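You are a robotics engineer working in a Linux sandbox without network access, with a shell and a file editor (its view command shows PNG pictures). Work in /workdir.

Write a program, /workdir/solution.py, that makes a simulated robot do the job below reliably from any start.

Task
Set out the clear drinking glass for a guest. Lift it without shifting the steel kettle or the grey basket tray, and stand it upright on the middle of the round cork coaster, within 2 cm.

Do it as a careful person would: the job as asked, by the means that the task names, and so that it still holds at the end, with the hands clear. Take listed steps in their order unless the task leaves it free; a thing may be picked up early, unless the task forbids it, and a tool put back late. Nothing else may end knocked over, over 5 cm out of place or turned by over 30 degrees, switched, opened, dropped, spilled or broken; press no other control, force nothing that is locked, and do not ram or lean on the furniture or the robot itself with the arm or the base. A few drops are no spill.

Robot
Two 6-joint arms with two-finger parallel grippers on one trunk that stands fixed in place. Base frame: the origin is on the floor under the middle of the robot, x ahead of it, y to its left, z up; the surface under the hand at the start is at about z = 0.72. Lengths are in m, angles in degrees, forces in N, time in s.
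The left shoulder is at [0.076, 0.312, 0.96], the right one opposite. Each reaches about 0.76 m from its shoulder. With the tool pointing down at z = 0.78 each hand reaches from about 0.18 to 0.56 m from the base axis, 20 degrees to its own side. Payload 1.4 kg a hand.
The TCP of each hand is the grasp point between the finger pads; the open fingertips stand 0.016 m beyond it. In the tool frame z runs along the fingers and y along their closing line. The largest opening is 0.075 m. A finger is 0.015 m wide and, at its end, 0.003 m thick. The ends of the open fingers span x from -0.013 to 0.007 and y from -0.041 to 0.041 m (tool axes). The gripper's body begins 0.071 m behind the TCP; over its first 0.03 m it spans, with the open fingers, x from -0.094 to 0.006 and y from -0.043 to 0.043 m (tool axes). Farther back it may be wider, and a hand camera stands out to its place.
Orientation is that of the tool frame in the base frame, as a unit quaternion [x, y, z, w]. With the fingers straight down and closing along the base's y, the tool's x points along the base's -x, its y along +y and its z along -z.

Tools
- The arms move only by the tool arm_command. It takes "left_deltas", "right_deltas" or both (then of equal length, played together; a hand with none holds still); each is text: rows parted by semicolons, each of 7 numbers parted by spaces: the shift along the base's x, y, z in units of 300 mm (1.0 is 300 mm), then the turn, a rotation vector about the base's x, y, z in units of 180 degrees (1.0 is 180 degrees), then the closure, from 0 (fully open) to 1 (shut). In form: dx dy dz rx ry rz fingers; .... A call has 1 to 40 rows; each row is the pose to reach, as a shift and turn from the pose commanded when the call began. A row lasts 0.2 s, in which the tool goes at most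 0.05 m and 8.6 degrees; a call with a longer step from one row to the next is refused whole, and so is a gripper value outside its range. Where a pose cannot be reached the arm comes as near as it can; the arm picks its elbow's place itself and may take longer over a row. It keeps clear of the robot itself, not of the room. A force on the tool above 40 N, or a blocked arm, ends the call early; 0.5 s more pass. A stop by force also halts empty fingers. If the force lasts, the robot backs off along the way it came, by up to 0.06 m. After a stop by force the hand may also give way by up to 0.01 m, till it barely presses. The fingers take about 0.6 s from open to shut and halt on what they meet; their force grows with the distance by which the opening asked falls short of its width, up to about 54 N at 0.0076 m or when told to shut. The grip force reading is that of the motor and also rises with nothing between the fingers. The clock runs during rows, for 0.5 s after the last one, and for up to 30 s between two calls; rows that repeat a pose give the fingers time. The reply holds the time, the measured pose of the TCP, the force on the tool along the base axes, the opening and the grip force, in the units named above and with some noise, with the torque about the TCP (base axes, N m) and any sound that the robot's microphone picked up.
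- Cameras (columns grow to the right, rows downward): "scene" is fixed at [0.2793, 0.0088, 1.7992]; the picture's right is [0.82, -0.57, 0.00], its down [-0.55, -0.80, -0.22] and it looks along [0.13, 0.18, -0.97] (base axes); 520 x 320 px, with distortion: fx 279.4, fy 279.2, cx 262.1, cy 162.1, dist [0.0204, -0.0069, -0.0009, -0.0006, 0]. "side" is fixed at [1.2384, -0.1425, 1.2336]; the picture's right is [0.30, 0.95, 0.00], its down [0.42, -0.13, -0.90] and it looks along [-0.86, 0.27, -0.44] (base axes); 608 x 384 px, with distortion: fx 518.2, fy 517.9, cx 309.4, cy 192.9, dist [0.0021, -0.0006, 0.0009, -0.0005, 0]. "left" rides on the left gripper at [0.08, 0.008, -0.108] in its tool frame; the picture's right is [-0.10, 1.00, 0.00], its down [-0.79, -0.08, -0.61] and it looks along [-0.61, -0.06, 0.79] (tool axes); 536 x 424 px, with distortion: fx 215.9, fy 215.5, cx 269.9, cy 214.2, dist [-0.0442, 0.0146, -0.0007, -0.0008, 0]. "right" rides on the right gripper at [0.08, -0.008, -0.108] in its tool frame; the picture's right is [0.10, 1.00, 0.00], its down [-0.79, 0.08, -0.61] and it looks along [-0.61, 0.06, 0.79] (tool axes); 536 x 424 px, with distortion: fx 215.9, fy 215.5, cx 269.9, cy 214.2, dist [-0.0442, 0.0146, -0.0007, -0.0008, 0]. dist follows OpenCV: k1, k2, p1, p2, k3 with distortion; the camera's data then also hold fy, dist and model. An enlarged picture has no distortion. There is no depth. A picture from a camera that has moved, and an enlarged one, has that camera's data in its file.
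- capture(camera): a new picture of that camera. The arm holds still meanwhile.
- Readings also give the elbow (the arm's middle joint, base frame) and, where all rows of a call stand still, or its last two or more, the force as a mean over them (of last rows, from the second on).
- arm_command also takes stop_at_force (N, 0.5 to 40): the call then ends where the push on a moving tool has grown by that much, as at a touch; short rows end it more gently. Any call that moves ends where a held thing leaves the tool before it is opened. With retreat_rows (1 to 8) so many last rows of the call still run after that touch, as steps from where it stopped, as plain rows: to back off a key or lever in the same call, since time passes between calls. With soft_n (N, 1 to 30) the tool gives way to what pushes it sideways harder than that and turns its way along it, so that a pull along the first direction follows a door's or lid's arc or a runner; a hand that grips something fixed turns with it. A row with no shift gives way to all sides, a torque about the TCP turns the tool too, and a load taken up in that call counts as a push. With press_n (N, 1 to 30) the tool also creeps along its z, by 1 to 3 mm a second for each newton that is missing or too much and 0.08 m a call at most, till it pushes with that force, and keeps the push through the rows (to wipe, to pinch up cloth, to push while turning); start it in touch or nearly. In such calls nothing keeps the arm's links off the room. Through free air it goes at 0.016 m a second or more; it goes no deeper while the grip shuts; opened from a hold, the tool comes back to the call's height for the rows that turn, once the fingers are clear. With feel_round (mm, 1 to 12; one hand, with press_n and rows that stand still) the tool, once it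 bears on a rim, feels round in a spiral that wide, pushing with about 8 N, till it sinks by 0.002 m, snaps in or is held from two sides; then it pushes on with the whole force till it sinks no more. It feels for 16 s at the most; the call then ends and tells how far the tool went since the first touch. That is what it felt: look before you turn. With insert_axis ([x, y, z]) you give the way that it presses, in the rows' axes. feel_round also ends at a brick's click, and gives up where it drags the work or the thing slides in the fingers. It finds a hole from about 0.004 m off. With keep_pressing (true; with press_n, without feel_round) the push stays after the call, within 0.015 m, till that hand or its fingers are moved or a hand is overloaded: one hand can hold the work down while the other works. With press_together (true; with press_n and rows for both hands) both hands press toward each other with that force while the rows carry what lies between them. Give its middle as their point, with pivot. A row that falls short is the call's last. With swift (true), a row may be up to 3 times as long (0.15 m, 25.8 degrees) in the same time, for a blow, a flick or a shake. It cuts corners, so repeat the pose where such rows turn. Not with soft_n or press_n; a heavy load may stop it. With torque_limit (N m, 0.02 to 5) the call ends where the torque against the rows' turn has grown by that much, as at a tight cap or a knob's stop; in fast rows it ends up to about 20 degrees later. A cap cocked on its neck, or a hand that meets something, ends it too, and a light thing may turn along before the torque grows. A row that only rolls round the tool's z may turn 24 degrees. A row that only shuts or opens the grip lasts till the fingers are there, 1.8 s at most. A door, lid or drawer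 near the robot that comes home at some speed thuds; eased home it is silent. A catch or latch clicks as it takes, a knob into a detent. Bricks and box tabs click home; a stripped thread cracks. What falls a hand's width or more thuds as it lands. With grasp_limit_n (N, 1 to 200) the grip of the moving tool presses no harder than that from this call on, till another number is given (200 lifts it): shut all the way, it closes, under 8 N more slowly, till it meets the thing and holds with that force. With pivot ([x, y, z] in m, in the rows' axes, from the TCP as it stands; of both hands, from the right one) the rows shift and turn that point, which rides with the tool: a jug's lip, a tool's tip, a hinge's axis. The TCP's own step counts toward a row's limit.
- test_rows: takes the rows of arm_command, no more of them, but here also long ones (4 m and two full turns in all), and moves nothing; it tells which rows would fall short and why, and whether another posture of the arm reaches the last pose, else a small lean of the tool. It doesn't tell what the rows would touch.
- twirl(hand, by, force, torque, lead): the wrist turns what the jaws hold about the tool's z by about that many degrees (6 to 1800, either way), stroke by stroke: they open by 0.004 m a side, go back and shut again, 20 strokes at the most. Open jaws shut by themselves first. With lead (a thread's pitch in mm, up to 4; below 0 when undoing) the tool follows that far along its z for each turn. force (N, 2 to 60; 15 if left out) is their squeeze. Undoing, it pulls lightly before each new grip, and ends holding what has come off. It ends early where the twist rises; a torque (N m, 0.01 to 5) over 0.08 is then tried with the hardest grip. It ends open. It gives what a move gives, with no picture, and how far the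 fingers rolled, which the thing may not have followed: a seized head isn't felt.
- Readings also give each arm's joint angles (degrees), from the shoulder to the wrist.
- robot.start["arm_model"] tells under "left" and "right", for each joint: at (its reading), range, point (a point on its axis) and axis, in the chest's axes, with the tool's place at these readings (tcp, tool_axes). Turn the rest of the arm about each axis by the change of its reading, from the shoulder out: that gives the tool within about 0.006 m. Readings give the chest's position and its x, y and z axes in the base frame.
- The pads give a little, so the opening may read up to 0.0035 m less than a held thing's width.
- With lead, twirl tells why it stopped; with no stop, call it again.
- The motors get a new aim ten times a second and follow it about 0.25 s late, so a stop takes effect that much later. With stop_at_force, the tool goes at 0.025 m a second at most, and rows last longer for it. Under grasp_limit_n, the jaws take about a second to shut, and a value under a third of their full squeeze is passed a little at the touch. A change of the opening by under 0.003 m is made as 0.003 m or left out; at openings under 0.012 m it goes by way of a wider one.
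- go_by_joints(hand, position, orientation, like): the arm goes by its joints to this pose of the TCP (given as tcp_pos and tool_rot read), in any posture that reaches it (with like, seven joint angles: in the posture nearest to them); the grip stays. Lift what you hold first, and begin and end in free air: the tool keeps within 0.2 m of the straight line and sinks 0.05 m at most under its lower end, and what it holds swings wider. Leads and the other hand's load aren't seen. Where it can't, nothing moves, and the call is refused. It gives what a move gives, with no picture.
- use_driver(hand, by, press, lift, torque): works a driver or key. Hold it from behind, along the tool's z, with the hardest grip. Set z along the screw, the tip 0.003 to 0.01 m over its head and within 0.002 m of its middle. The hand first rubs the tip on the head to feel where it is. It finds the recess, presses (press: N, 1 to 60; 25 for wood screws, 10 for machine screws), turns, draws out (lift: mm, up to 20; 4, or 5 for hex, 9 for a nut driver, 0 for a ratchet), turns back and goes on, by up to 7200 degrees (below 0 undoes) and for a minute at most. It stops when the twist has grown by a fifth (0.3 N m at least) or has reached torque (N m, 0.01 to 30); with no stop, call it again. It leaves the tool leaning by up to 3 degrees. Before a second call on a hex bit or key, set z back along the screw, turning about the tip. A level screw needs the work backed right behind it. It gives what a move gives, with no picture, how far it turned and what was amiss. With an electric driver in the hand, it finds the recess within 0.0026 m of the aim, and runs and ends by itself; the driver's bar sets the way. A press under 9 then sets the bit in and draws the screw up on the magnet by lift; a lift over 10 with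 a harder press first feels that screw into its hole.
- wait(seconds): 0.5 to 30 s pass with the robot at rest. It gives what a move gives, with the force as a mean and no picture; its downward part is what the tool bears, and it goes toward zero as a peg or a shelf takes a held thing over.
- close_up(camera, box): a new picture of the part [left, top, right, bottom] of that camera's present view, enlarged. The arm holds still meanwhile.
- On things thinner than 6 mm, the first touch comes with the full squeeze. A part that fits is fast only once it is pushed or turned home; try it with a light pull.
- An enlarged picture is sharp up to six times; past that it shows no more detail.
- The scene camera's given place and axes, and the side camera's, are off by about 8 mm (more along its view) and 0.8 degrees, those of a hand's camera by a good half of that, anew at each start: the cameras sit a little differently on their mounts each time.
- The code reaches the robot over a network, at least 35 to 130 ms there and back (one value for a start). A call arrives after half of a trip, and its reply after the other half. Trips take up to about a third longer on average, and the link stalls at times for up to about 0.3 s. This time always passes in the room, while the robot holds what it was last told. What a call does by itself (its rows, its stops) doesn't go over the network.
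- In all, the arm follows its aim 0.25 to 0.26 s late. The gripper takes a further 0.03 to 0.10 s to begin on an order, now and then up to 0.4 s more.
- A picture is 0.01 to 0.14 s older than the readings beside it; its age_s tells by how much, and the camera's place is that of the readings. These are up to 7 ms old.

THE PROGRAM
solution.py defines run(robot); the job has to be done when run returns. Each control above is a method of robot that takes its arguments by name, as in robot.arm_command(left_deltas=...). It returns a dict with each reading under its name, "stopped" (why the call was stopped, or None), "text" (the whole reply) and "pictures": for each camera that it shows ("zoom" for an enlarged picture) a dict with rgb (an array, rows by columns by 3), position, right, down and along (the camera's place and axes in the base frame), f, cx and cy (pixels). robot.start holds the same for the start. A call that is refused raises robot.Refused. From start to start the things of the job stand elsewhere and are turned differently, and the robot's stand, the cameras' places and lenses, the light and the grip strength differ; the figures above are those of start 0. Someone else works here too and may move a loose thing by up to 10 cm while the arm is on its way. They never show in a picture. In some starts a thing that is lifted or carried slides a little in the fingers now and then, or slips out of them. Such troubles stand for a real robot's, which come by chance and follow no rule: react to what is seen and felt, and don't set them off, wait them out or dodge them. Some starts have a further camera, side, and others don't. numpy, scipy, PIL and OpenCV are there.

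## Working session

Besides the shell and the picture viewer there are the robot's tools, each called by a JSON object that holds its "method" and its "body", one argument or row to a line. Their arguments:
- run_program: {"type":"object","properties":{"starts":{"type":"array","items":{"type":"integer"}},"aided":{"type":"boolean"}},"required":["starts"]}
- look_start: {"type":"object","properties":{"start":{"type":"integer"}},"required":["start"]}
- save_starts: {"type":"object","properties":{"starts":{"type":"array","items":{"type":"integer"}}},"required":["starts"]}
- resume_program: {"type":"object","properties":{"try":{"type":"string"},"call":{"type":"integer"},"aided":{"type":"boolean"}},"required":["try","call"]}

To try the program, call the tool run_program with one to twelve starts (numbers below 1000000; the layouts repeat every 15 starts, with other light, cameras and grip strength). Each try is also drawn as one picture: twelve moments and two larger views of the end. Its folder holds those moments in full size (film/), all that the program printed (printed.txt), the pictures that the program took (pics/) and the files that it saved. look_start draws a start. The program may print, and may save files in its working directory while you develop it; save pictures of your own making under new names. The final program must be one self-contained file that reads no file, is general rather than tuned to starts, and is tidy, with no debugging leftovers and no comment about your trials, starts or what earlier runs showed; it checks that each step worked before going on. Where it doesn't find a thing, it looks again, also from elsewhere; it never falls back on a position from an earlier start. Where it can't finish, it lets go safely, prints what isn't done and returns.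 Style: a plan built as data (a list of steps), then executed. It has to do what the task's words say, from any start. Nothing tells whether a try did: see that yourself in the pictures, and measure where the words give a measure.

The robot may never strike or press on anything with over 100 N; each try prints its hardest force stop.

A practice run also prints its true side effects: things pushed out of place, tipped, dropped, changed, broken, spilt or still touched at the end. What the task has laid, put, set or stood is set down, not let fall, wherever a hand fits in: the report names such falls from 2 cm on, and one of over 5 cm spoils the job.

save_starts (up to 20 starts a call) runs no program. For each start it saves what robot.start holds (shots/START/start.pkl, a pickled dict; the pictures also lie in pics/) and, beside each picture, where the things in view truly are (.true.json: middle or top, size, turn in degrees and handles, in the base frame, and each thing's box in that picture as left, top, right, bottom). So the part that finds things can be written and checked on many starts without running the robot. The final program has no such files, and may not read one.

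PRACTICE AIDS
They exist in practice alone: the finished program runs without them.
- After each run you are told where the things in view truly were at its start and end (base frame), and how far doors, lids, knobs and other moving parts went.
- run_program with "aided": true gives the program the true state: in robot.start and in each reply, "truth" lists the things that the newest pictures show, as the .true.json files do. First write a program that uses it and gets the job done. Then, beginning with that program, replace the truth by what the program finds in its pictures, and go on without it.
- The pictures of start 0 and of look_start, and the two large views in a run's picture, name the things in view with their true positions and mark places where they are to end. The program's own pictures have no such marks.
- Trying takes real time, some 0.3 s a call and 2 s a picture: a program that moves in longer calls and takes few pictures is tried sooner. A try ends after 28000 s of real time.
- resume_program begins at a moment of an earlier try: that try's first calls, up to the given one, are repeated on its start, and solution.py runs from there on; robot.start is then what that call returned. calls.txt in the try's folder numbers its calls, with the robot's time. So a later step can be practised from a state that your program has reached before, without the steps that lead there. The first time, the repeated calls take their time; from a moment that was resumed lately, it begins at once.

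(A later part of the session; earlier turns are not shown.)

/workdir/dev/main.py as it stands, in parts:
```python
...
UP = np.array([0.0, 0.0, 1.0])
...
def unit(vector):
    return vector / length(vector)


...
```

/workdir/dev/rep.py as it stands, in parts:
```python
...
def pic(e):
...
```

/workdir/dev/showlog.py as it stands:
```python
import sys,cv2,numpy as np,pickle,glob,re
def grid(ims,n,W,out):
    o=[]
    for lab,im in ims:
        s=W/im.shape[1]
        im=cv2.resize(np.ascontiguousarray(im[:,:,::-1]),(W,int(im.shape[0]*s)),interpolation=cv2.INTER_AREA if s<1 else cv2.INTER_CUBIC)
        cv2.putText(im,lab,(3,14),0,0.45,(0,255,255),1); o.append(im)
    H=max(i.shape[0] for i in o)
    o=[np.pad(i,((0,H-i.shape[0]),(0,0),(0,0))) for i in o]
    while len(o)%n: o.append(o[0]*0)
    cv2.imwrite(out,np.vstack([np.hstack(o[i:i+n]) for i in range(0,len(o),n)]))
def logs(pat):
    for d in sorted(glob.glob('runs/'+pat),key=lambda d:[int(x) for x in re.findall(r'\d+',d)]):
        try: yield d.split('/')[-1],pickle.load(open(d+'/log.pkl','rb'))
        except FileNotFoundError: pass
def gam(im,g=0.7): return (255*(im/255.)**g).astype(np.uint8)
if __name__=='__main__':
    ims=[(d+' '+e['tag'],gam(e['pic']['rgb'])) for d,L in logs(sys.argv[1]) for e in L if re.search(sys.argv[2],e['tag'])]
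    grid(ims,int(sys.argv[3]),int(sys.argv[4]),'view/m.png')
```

{"method": "run_program", "body": {
  "starts": [1,6,7,9,12,14],
  "aided": true
}}

```text
start 1: the program ran to its end; ended at 243 s after 190 calls; force stops 0; side effects: basket tray was pushed out of place; glass is still touched; picture: runs/011_start1/film.png
truly, at the start (base frame, m): drinking glass middle [0.624, 0.086, 0.777], turned -35.0 degrees; coaster top [0.617, -0.234, 0.726], turned 101.0 degrees; steel kettle middle [0.779, 0.118, 0.814], turned -28.0 degrees; left zip lip middle [0.604, -0.019, 0.726], turned -41.0 degrees; coaster middle [0.617, -0.234, 0.723], turned 101.0 degrees; middle zip lip middle [0.649, -0.058, 0.726], turned -41.0 degrees; kettle lid middle [0.762, 0.127, 0.899], turned to -0.0 degrees (shut 0.0, open 82.0); clear zip bag middle [0.69, -0.01, 0.729]; paper napkin middle [0.688, -0.009, 0.724], its own corners [[0.619, -0.001, 0.724], [0.711, -0.075, 0.724], [0.757, -0.018, 0.724], [0.665, 0.056, 0.724]], 100% lying open; paper napkin middle [0.688, -0.014, 0.725], its own corners [[0.619, -0.008, 0.724], [0.713, -0.079, 0.725], [0.758, -0.02, 0.725], [0.664, 0.051, 0.725]], 100% lying open
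truly, at the end (base frame, m): drinking glass middle [0.508, -0.077, 0.785], turned -69.0 degrees; coaster top [0.614, -0.243, 0.726], turned 99.0 degrees; steel kettle middle [0.7, 0.046, 0.814], turned -22.0 degrees; left zip lip middle [0.512, -0.082, 0.726], turned -41.0 degrees; middle zip lip middle [0.557, -0.12, 0.726], turned -40.0 degrees; clear zip bag middle [0.597, -0.071, 0.729]; paper napkin middle [0.597, -0.075, 0.725], its own corners [[0.528, -0.071, 0.725], [0.623, -0.14, 0.725], [0.667, -0.08, 0.725], [0.571, -0.011, 0.725]], 100% lying open; paper napkin middle [0.597, -0.071, 0.724], its own corners [[0.528, -0.064, 0.725], [0.621, -0.137, 0.724], [0.666, -0.078, 0.724], [0.573, -0.006, 0.724]], 100% lying open; paper napkin middle [0.607, -0.072, 0.724], its own corners [[0.539, -0.058, 0.725], [0.624, -0.139, 0.724], [0.675, -0.086, 0.724], [0.59, -0.004, 0.724]], 100% lying open; right zip lip middle [0.603, -0.157, 0.726], turned -40.0 degrees; grey basket tray middle [0.645, -0.011, 0.754], turned -35.0 degrees; coaster middle [0.614, -0.243, 0.723], turned 99.0 degrees; kettle lid middle [0.682, 0.054, 0.899], turned to -0.0 degrees (shut 0.0, open 82.0); kettle switch middle [0.772, 0.017, 0.905], turned to 0.0 degrees (shut 0.0, open 14.0)
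truly, parts that move: kettle lid turns from 0 (shut) to 82 (open) degrees: -0 at the start, -0 to -0 on the way, -0 at the end; kettle switch turns from 0 (shut) to 14 (open) degrees: 0 at the start, 0 to 0 on the way, 0 at the end
could not line it up: the left arm was stopped (stopped in row 4 (left hand): the arm was blocked; the commanded pose is now the measured one)
could not line it up: the left arm was stopped (stopped in row 4 (left hand): the arm was blocked; the commanded pose is now the measured one)
could not line it up: the left arm was stopped (stopped in row 4 (left hand): the arm was blocked; the commanded pose is now the measured one)
could not line it up: the left arm was stopped (stopped in row 4 (left hand): the arm was blocked; the commanded pose is now the measured one)
could not carry it: the arm does not raise the glass
could not line it up: the left arm was stopped (stopped in row 4 (left hand): the arm was blocked; the commanded pose is now the measured one)
could not line it up: the left arm was stopped (stopped in row 4 (left hand): the arm was blocked; the commanded pose is now the measured one)
could not line it up: the left arm was stopped (stopped in row 4 (left hand): the arm was blocked; the commanded pose is now the measured one)
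could not line it up: the left arm was stopped (stopped in row 4 (left hand): the arm was blocked; the commanded pose is now the measured one)
could not line it up: the left arm was stopped (stopped in row 4 (left hand): the arm was blocked; the commanded pose is now the measured one)
Not done.

start 6: the program ran to its end; ended at 67 s after 54 calls; force stops 0; side effects: none; picture: runs/011_start6/film.png
truly, at the start (base frame, m): drinking glass middle [0.552, -0.331, 0.777], turned -80.0 degrees; coaster top [0.282, -0.387, 0.726], turned -1.0 degrees; steel kettle middle [0.684, -0.417, 0.814], turned -73.0 degrees; coaster middle [0.282, -0.387, 0.723], turned -1.0 degrees; clear zip bag middle [0.531, -0.445, 0.729]; paper napkin middle [0.527, -0.447, 0.725], its own corners [[0.482, -0.393, 0.724], [0.499, -0.51, 0.725], [0.572, -0.5, 0.725], [0.555, -0.383, 0.725]], 100% lying open; paper napkin middle [0.53, -0.443, 0.724], its own corners [[0.487, -0.389, 0.724], [0.499, -0.506, 0.724], [0.573, -0.498, 0.724], [0.56, -0.381, 0.724]], 100% lying open; paper napkin middle [0.536, -0.451, 0.724], its own corners [[0.499, -0.392, 0.724], [0.499, -0.51, 0.724], [0.573, -0.51, 0.724], [0.573, -0.392, 0.724]], 100% lying open; kettle lid middle [0.679, -0.399, 0.899], turned to -0.0 degrees (shut 0.0, open 82.0); grey basket tray middle [0.606, -0.411, 0.754], turned -86.0 degrees; kettle switch middle [0.707, -0.491, 0.905], turned to 0.0 degrees (shut 0.0, open 14.0)
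truly, at the end (base frame, m): drinking glass middle [0.274, -0.388, 0.78], turned -134.0 degrees; coaster top [0.282, -0.387, 0.726], turned -1.0 degrees; steel kettle middle [0.684, -0.417, 0.814], turned -73.0 degrees; coaster middle [0.282, -0.387, 0.723], turned -1.0 degrees; middle zip lip middle [0.468, -0.45, 0.726], turned -86.0 degrees; left zip lip middle [0.464, -0.39, 0.726], turned -86.0 degrees; left bag zip middle [0.464, -0.39, 0.724], turned -86.0 degrees; clear zip bag middle [0.531, -0.445, 0.729]; paper napkin middle [0.527, -0.447, 0.725], its own corners [[0.482, -0.393, 0.724], [0.499, -0.51, 0.725], [0.572, -0.5, 0.725], [0.555, -0.383, 0.725]], 100% lying open; paper napkin middle [0.53, -0.443, 0.724], its own corners [[0.487, -0.389, 0.724], [0.499, -0.506, 0.724], [0.573, -0.498, 0.724], [0.56, -0.381, 0.724]], 100% lying open; paper napkin middle [0.536, -0.451, 0.724], its own corners [[0.499, -0.392, 0.724], [0.499, -0.51, 0.724], [0.573, -0.51, 0.724], [0.573, -0.392, 0.724]], 100% lying open
truly, parts that move: kettle lid turns from 0 (shut) to 82 (open) degrees: -0 at the start, -0 to -0 on the way, -0 at the end; kettle switch turns from 0 (shut) to 14 (open) degrees: 0 at the start, 0 to 0 on the way, 0 at the end
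Done, 9 mm off.

start 7: the program ran to its end; ended at 125 s after 96 calls; force stops 0; side effects: none; picture: runs/011_start7/film.png
truly, at the start (base frame, m): drinking glass middle [0.624, 0.086, 0.777], turned -35.0 degrees; coaster top [0.581, -0.25, 0.726], turned 166.0 degrees; steel kettle middle [0.779, 0.118, 0.814], turned -28.0 degrees; coaster middle [0.581, -0.25, 0.723], turned 166.0 degrees; left zip lip middle [0.604, -0.019, 0.726], turned -41.0 degrees; middle zip lip middle [0.649, -0.058, 0.726], turned -41.0 degrees; right zip lip middle [0.694, -0.096, 0.726], turned -41.0 degrees; clear zip bag middle [0.69, -0.01, 0.729]; paper napkin middle [0.688, -0.014, 0.725], its own corners [[0.619, -0.008, 0.724], [0.713, -0.079, 0.725], [0.758, -0.02, 0.725], [0.664, 0.051, 0.725]], 100% lying open; paper napkin middle [0.688, -0.009, 0.724], its own corners [[0.619, -0.001, 0.724], [0.711, -0.075, 0.724], [0.757, -0.018, 0.724], [0.665, 0.056, 0.724]], 100% lying open; paper napkin middle [0.698, -0.01, 0.724], its own corners [[0.63, 0.005, 0.724], [0.714, -0.078, 0.724], [0.766, -0.026, 0.724], [0.683, 0.058, 0.724]], 100% lying open
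truly, at the end (base frame, m): drinking glass middle [0.578, -0.25, 0.78], turned -75.0 degrees; coaster top [0.581, -0.25, 0.726], turned 166.0 degrees; steel kettle middle [0.779, 0.118, 0.814], turned -28.0 degrees
truly, parts that move: kettle lid turns from 0 (shut) to 82 (open) degrees: -0 at the start, -0 to -0 on the way, -0 at the end; kettle switch turns from 0 (shut) to 14 (open) degrees: 0 at the start, 0 to 0 on the way, 0 at the end
Done, 2 mm off.

start 9: the program ran to its end; ended at 125 s after 91 calls; force stops 0; side effects: none; picture: runs/011_start9/film.png
truly, at the start (base frame, m): drinking glass middle [0.589, 0.121, 0.777], turned -35.0 degrees; coaster top [0.424, -0.231, 0.726], turned -127.0 degrees; steel kettle middle [0.743, 0.154, 0.814], turned -28.0 degrees; coaster middle [0.424, -0.231, 0.723], turned -127.0 degrees; left zip lip middle [0.569, 0.017, 0.726], turned -41.0 degrees; middle zip lip middle [0.613, -0.022, 0.726], turned -41.0 degrees; right zip lip middle [0.658, -0.061, 0.726], turned -41.0 degrees; clear zip bag middle [0.655, 0.025, 0.729]; paper napkin middle [0.653, 0.022, 0.725], its own corners [[0.584, 0.028, 0.724], [0.678, -0.043, 0.725], [0.722, 0.016, 0.725], [0.628, 0.087, 0.725]], 100% lying open
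truly, at the end (base frame, m): drinking glass middle [0.413, -0.236, 0.78], turned -73.0 degrees; coaster top [0.423, -0.232, 0.726], turned -127.0 degrees; steel kettle middle [0.743, 0.154, 0.814], turned -28.0 degrees; coaster middle [0.423, -0.232, 0.723], turned -127.0 degrees
truly, parts that move: kettle lid turns from 0 (shut) to 82 (open) degrees: -0 at the start, -0 to -0 on the way, -0 at the end; kettle switch turns from 0 (shut) to 14 (open) degrees: 0 at the start, 0 to 0 on the way, 0 at the end
Done, 11 mm off.

start 12: the program ran to its end; ended at 70 s after 53 calls; force stops 0; side effects: none; picture: runs/011_start12/film.png
truly, at the start (base frame, m): drinking glass middle [0.589, 0.121, 0.777], turned -35.0 degrees; coaster top [0.483, -0.08, 0.726], turned -150.0 degrees; steel kettle middle [0.743, 0.154, 0.814], turned -28.0 degrees; coaster middle [0.483, -0.08, 0.723], turned -150.0 degrees; left zip lip middle [0.569, 0.017, 0.726], turned -41.0 degrees; middle zip lip middle [0.613, -0.022, 0.726], turned -41.0 degrees; clear zip bag middle [0.655, 0.025, 0.729]; paper napkin middle [0.653, 0.022, 0.725], its own corners [[0.584, 0.028, 0.724], [0.678, -0.043, 0.725], [0.722, 0.016, 0.725], [0.628, 0.087, 0.725]], 100% lying open
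truly, at the end (base frame, m): drinking glass middle [0.474, -0.073, 0.78], turned -58.0 degrees; coaster top [0.483, -0.08, 0.726], turned -150.0 degrees; steel kettle middle [0.743, 0.154, 0.814], turned -28.0 degrees
truly, parts that move: kettle lid turns from 0 (shut) to 82 (open) degrees: -0 at the start, -0 to -0 on the way, -0 at the end; kettle switch turns from 0 (shut) to 14 (open) degrees: 0 at the start, 0 to 0 on the way, 0 at the end
Done, 10 mm off.

start 14: the program ran to its end; ended at 138 s after 102 calls; force stops 0; side effects: none; picture: runs/011_start14/film.png
truly, at the start (base frame, m): drinking glass middle [0.589, 0.121, 0.777], turned -35.0 degrees; coaster top [0.556, -0.204, 0.726], turned -124.0 degrees; steel kettle middle [0.743, 0.154, 0.814], turned -28.0 degrees; coaster middle [0.556, -0.204, 0.723], turned -124.0 degrees; left zip lip middle [0.569, 0.017, 0.726], turned -41.0 degrees; middle zip lip middle [0.613, -0.022, 0.726], turned -41.0 degrees; right zip lip middle [0.658, -0.061, 0.726], turned -41.0 degrees; clear zip bag middle [0.655, 0.025, 0.729]; paper napkin middle [0.653, 0.022, 0.725], its own corners [[0.584, 0.028, 0.724], [0.678, -0.043, 0.725], [0.722, 0.016, 0.725], [0.628, 0.087, 0.725]], 100% lying open; paper napkin middle [0.663, 0.025, 0.724], its own corners [[0.595, 0.041, 0.724], [0.678, -0.043, 0.724], [0.731, 0.01, 0.724], [0.647, 0.093, 0.724]], 100% lying open
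truly, at the end (base frame, m): drinking glass middle [0.549, -0.206, 0.78], turned -75.0 degrees; coaster top [0.557, -0.204, 0.726], turned -124.0 degrees; steel kettle middle [0.743, 0.154, 0.814], turned -28.0 degrees
truly, parts that move: kettle lid turns from 0 (shut) to 82 (open) degrees: -0 at the start, -0 to -0 on the way, -0 at the end; kettle switch turns from 0 (shut) to 14 (open) degrees: 0 at the start, 0 to 0 on the way, 0 at the end
could not approach the glass: the glass does not stand where it was seen
Done, 8 mm off.
```

```bash
cd /workdir; python3 dev/rep.py '011_start1' 'grip|lift|carry|line_up' | head -22 | cut -c1-200; python3 - <<'E'
import pickle,sys
sys.path.insert(0,'dev')
from rep import *
L=pickle.load(open('runs/011_start1/log.pkl','rb'))
for e in L:
    if e['kind']=='arm_command' and 18<e['n']<42:
        T={t['name']:t for t in e['out'].get('truth',[]) if 'centre' in t}
        print(e['n'],e['where'],[(k[:5],T[k]['centre'],T[k].get('tilt')) for k in T if k in('drinking glass','grey basket tray')])
F=[e for e in L if e['kind']=='fit_glass' and 'see_held' in e['where']][:16:2]
grid([(e['where'][:25],pic(e)) for e in F],4,380,'view/m.png')
E
```

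```text
22 grip l d[0.0, 0.0, 0.0] r[0.0, 0.0, 0.0] -> [627.2, 78.7, 810.2] F[-5.2, 1.6, 1.6] w0.0672 g52.5 
   fit_glass 0.53 rim[629.0, 77.0, 841.0] rel[1.4, -0.7, 30.4] lean[-0.1, -0.6] slack[-0.2, 3.3, 0.2]
   fit_glass 0.53 rim[632.9, 74.5, 837.8] rel[5.9, -1.6, 27.2] lean[5.9, -1.6] slack[-0.2, 3.3, 0.2]
24 lift l d[6.1, -2.4, 50.0] r[-1.0, -2.6, 0.0] -> [624.4, 79.9, 830.0] F[6.2, -2.6, -3.0] w0.0672 g52.5 
   fit_glass 0.54 rim[626.9, 78.2, 860.7] rel[2.0, -0.7, 30.3] lean[1.1, -0.6] slack[-0.2, 3.3, 0.2]
   fit_glass 0.50 rim[630.8, 75.9, 857.5] rel[6.5, -1.4, 27.0] lean[7.1, -1.4] slack[-0.2, 3.3, 0.2]
26 lift/rise/bring l d[3.0, 1.2, 20.0] r[-0.9, -0.9, 0.7] -> [627.9, 80.3, 848.8] F[5.5, -2.5, -2.7] w0.0694 g52.8 
   fit_glass 0.11 rim[624.8, 77.1, 876.4] rel[-2.5, -3.8, 26.9] lean[0.5, -1.7] slack[-0.2, 3.3, 0.2]
   fit_glass 0.17 rim[620.4, 77.6, 871.8] rel[-6.9, -5.0, 22.3] lean[-6.6, -7.6] slack[-0.2, 3.3, 0.2]
28 carry/travel/rise/bring l d[0.1, 0.3, 55.9] r[-0.2, 0.1, 0.5] -> [629.8, 79.5, 907.7] F[-3.3, 0.9, -3.8] w0.0694 g53.2 
   fit_glass 0.01 rim[631.3, 82.1, 938.3] rel[-0.4, 3.1, 30.0] lean[-1.6, 1.1] slack[-0.2, 3.3, 0.2]
   fit_glass 0.22 rim[623.9, 79.7, 928.0] rel[-6.5, -1.8, 19.7] lean[-1.4, -1.7] slack[-0.2, 3.3, 0.2]
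30 carry/travel/bring l d[-115.3, -179.8, -2.9] r[0.3, 0.3, -20.2] -> [540.0, -77.9, 910.8] F[5.0, 0.1, -2.8] w0.0694 g52.8 
   fit_glass 0.06 rim[535.4, -82.4, 939.0] rel[-2.1, -6.3, 27.7] lean[-2.6, -4.3] slack[-0.2, 3.3, 0.2]
   fit_glass 0.26 rim[551.6, -81.7, 928.6] rel[10.4, 4.1, 17.3] lean[8.5, 2.8] slack[-0.2, 3.3, 0.2]
32 line_up/travel/bring l d[-25.6, -22.1, -6.0] r[-2.6, 4.0, -3.7] -> [518.2, -101.2, 910.1] F[1.4, 1.8, -1.9] w0.0694 g53.2 
   fit_glass 0.08 rim[514.6, -102.8, 937.5] rel[-2.7, -3.7, 26.8] lean[-0.4, -1.0] slack[-0.2, 3.3, 0.2]
   fit_glass 0.25 rim[528.3, -103.3, 925.3] rel[8.0, 4.9, 14.6] lean[0.8, 4.3] slack[-0.2, 3.3, 0.2]
34 line_up/bring l d[-3.7, 1.0, -62.0] r[0.4, 1.2, -0.3] -> [511.4, -96.8, 856.4] F[5.9, 0.0, 0.9] w0.0694 g52.9 
   fit_glass 0.13 rim[516.1, -97.4, 886.2] rel[2.9, 2.8, 29.5] lean[1.9, 0.3] slack[-0.2, 3.3, 0.2]
   fit_glass 0.25 rim[508.9, -99.6, 884.1] rel[-1.1, -3.5, 27.4] lean[5.4, -2.0] slack[-0.2, 3.3, 0.2]
36 line_up/bring l d[3.2, -3.1, -29.6] r[0.1, 0.0, 0.2] -> [514.9, -99.9, 845.2] F[-3.4, 7.8, 5.2] w0.0694 g52.8 
20 straddle [('drink', [0.625, 0.085, 0.777], 0), ('grey ', [0.719, 0.067, 0.754], 0)]
22 grip [('drink', [0.625, 0.083, 0.777], 1), ('grey ', [0.719, 0.067, 0.754], 0)]
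24 lift [('drink', [0.621, 0.085, 0.795], 2), ('grey ', [0.719, 0.067, 0.754], 0)]
26 lift/rise/bring [('drink', [0.627, 0.081, 0.782], 6), ('grey ', [0.719, 0.067, 0.754], 0)]
28 carry/travel/rise/bring [('drink', [0.63, 0.08, 0.841], 6), ('grey ', [0.719, 0.067, 0.754], 0)]
30 carry/travel/bring [('drink', [0.548, -0.065, 0.843], 9), ('grey ', [0.681, 0.026, 0.754], 0)]
32 line_up/travel/bring [('drink', [0.524, -0.091, 0.842], 7), ('grey ', [0.653, -0.001, 0.754], 0)]
34 line_up/bring [('drink', [0.516, -0.085, 0.789], 6), ('grey ', [0.647, -0.01, 0.754], 0)]
36 line_up/bring [('drink', [0.52, -0.088, 0.779], 6), ('grey ', [0.647, -0.012, 0.754], 0)]
38 line_up/bring [('drink', [0.526, -0.094, 0.781], 2), ('grey ', [0.647, -0.012, 0.754], 0)]
40 line_up/bring [('drink', [0.526, -0.094, 0.781], 2), ('grey ', [0.647, -0.012, 0.754], 0)]Traceback (most recent call last):
  File "/workdir/dev/rep.py", line 46, in <module>
    if l and 'q' not in sys.argv[3:]: print(l)
                                      ~~~~~^^^
BrokenPipeError: [Errno 32] Broken pipe
```

View /workdir/view/m.png

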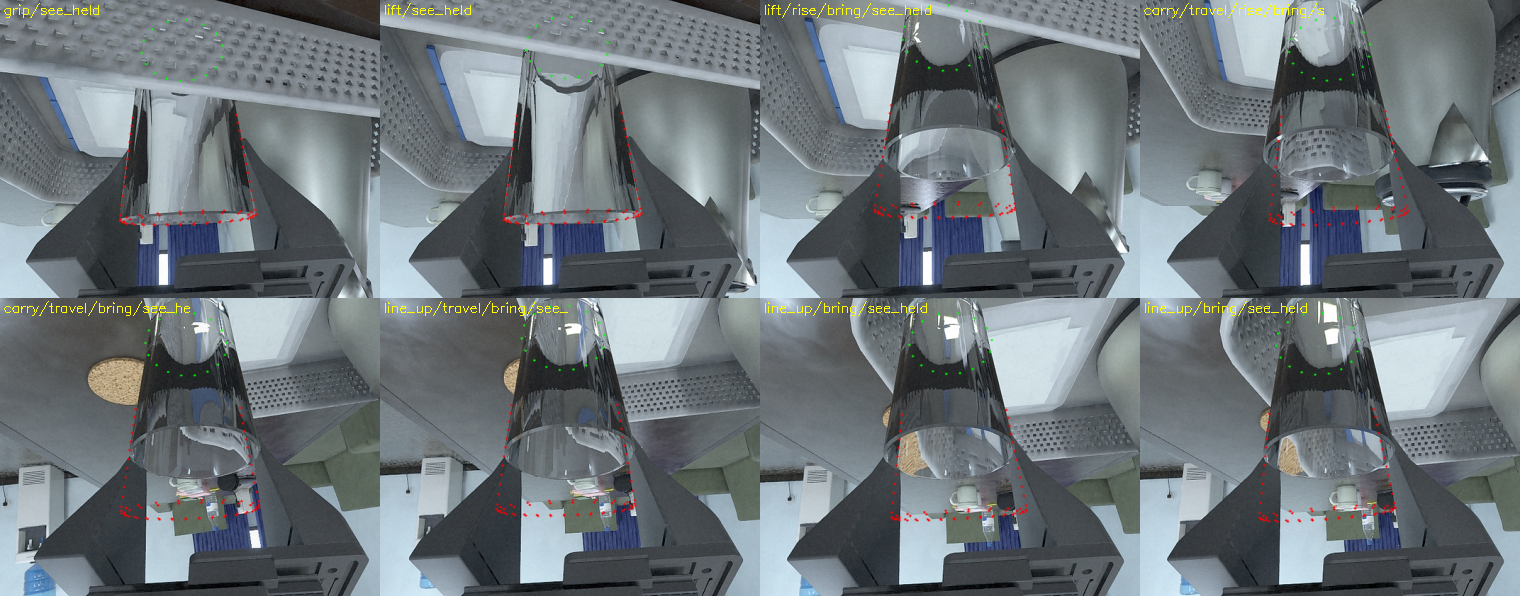

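```bash
cd /workdir; cat > dev/down.py <<'E'
import sys; sys.path.insert(0,'dev')
from rep import *
for d,L in logs(sys.argv[1]):
    print(d); prev=None
    for e in L:
        if e['kind']=='arm_command':
            h='left' if 'left_deltas' in e['kw'] else 'right'; o=e['out']; p=np.array(o[h+'_tcp_pos']); R=Rotation.from_quat(o[h+'_tool_rot'])
            u=unit(np.cross(R.apply([0,1,0]),UP)); B=np.array([u,np.cross(UP,u),UP])
            if re.search(sys.argv[2],e['where']):
                last=np.array(e['kw'][h+'_deltas'].split(';')[-1].split(),float)
                T=[t for t in o.get('truth',[]) if t['name']=='drinking glass']
                print('  ',e['where'][:7],h[0],'cmd',np.round(B@last[:3]*300).astype(int),'got',np.round(B@(p-prev[0])*1000,1),'pitch %.1f'%-np.degrees((prev[1].inv()*R).as_rotvec()[1]),'Fz',o.get(h+'_mean force',o[h+'_force'])[2],(o['stopped'] or '')[:16],T and (T[0]['centre'],T[0]['tilt']))
            prev=(p,R)
E
python3 dev/down.py '011_start[69]' 'line_up|set_down'; python3 dev/down.py '011_start12' 'lift|line_up|set_down|let_go'
```

```text
011_start6
   line_up r cmd [  6 -18 -65] got [  4.8 -20.  -61.8] pitch -1.1 Fz 0.99  ([0.279, -0.393, 0.823], 1)
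   line_up r cmd [ -3   3 -26] got [ -1.    0.3 -26.5] pitch -0.3 Fz 0.96  ([0.278, -0.393, 0.797], 2)
   set_dow r cmd [-1 -1 -7] got [-2.6 -1.2 -8.1] pitch -0.7 Fz 0.44  ([0.275, -0.391, 0.789], 2)
   set_dow r cmd [-2 -1 -7] got [-1.2 -0.9 -6.6] pitch -0.8 Fz 1.18  ([0.274, -0.39, 0.782], 2)
   set_dow r cmd [-2 -1 -7] got [ 0.5  0.4 -1. ] pitch 0.1 Fz 0.5 stopped in row 3 ([0.274, -0.39, 0.781], 2)
011_start9
   line_up l cmd [  1  -5 -68] got [  1.6  -5.5 -61.7] pitch -0.6 Fz 0.43  ([0.476, -0.1, 0.822], 0)
   line_up l cmd [ -1   1 -31] got [ -0.4   0.1 -32.1] pitch -0.7 Fz -0.11  ([0.476, -0.099, 0.79], 1)
   set_dow l cmd [-2  0 -7] got [-6.3  0.3 -8.6] pitch -1.6 Fz -0.8 stopped in row 3 ([0.47, -0.094, 0.782], 2)
   set_dow l cmd [-2  0 -7] got [-4.7  0.3 -5.8] pitch -1.4 Fz -0.44 stopped in row 4 ([0.466, -0.089, 0.776], 4)
   line_up r cmd [ -2  -4 -26] got [ -0.2  -4.  -18.3] pitch 0.4 Fz 0.19  ([0.425, -0.232, 0.806], 2)
   line_up r cmd [ -3   0 -14] got [ -2.6   0.7 -14. ] pitch -1.3 Fz 1.07  ([0.422, -0.233, 0.792], 1)
   set_dow r cmd [-2  0 -7] got [-6.8 -0.3 -7.4] pitch -1.8 Fz -1.1 stopped in row 2 ([0.414, -0.235, 0.785], 1)
011_start12
   lift l cmd [ 7  0 50] got [-4.6 -0.8 20.5] pitch -0.9 Fz -4.43  ([0.583, 0.122, 0.797], 1)
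   lift/ri l cmd [ 5  1 19] got [ 5.7  1.7 19.1] pitch 1.1 Fz -4.33  ([0.59, 0.121, 0.816], 0)
   line_up l cmd [  1 -12 -67] got [  1.6 -12.4 -61.8] pitch -1.1 Fz 0.13  ([0.486, -0.084, 0.823], 0)
   line_up l cmd [ -3   1 -27] got [ -0.7  -0.7 -26.9] pitch -0.1 Fz 0.72  ([0.485, -0.083, 0.796], 1)
   set_dow l cmd [-2  0 -7] got [-5.6  0.9 -7.1] pitch -1.3 Fz -0.5 stopped in row 3 ([0.48, -0.079, 0.789], 2)
   set_dow l cmd [-2  0 -7] got [-5.1 -0.1 -6.2] pitch -1.3 Fz -1.3 stopped in row 3 ([0.476, -0.076, 0.783], 3)
   let_go l cmd [0 0 0] got [0.9 0.5 0.3] pitch 0.2 Fz -0.1  ([0.474, -0.073, 0.78], 0)
   let_go l cmd [0 1 0] got [0.1 0.1 0. ] pitch -0.0 Fz -0.33  ([0.474, -0.073, 0.78], 0)
   let_go l cmd [-35   0  70] got [-30.4   0.5  67.2] pitch 0.5 Fz 0.3  ([0.474, -0.073, 0.78], 0)
   let_go l cmd [-35   0  70] got [-34.6   0.1  71.6] pitch -0.0 Fz 0.9  ([0.474, -0.073, 0.78], 0)
```

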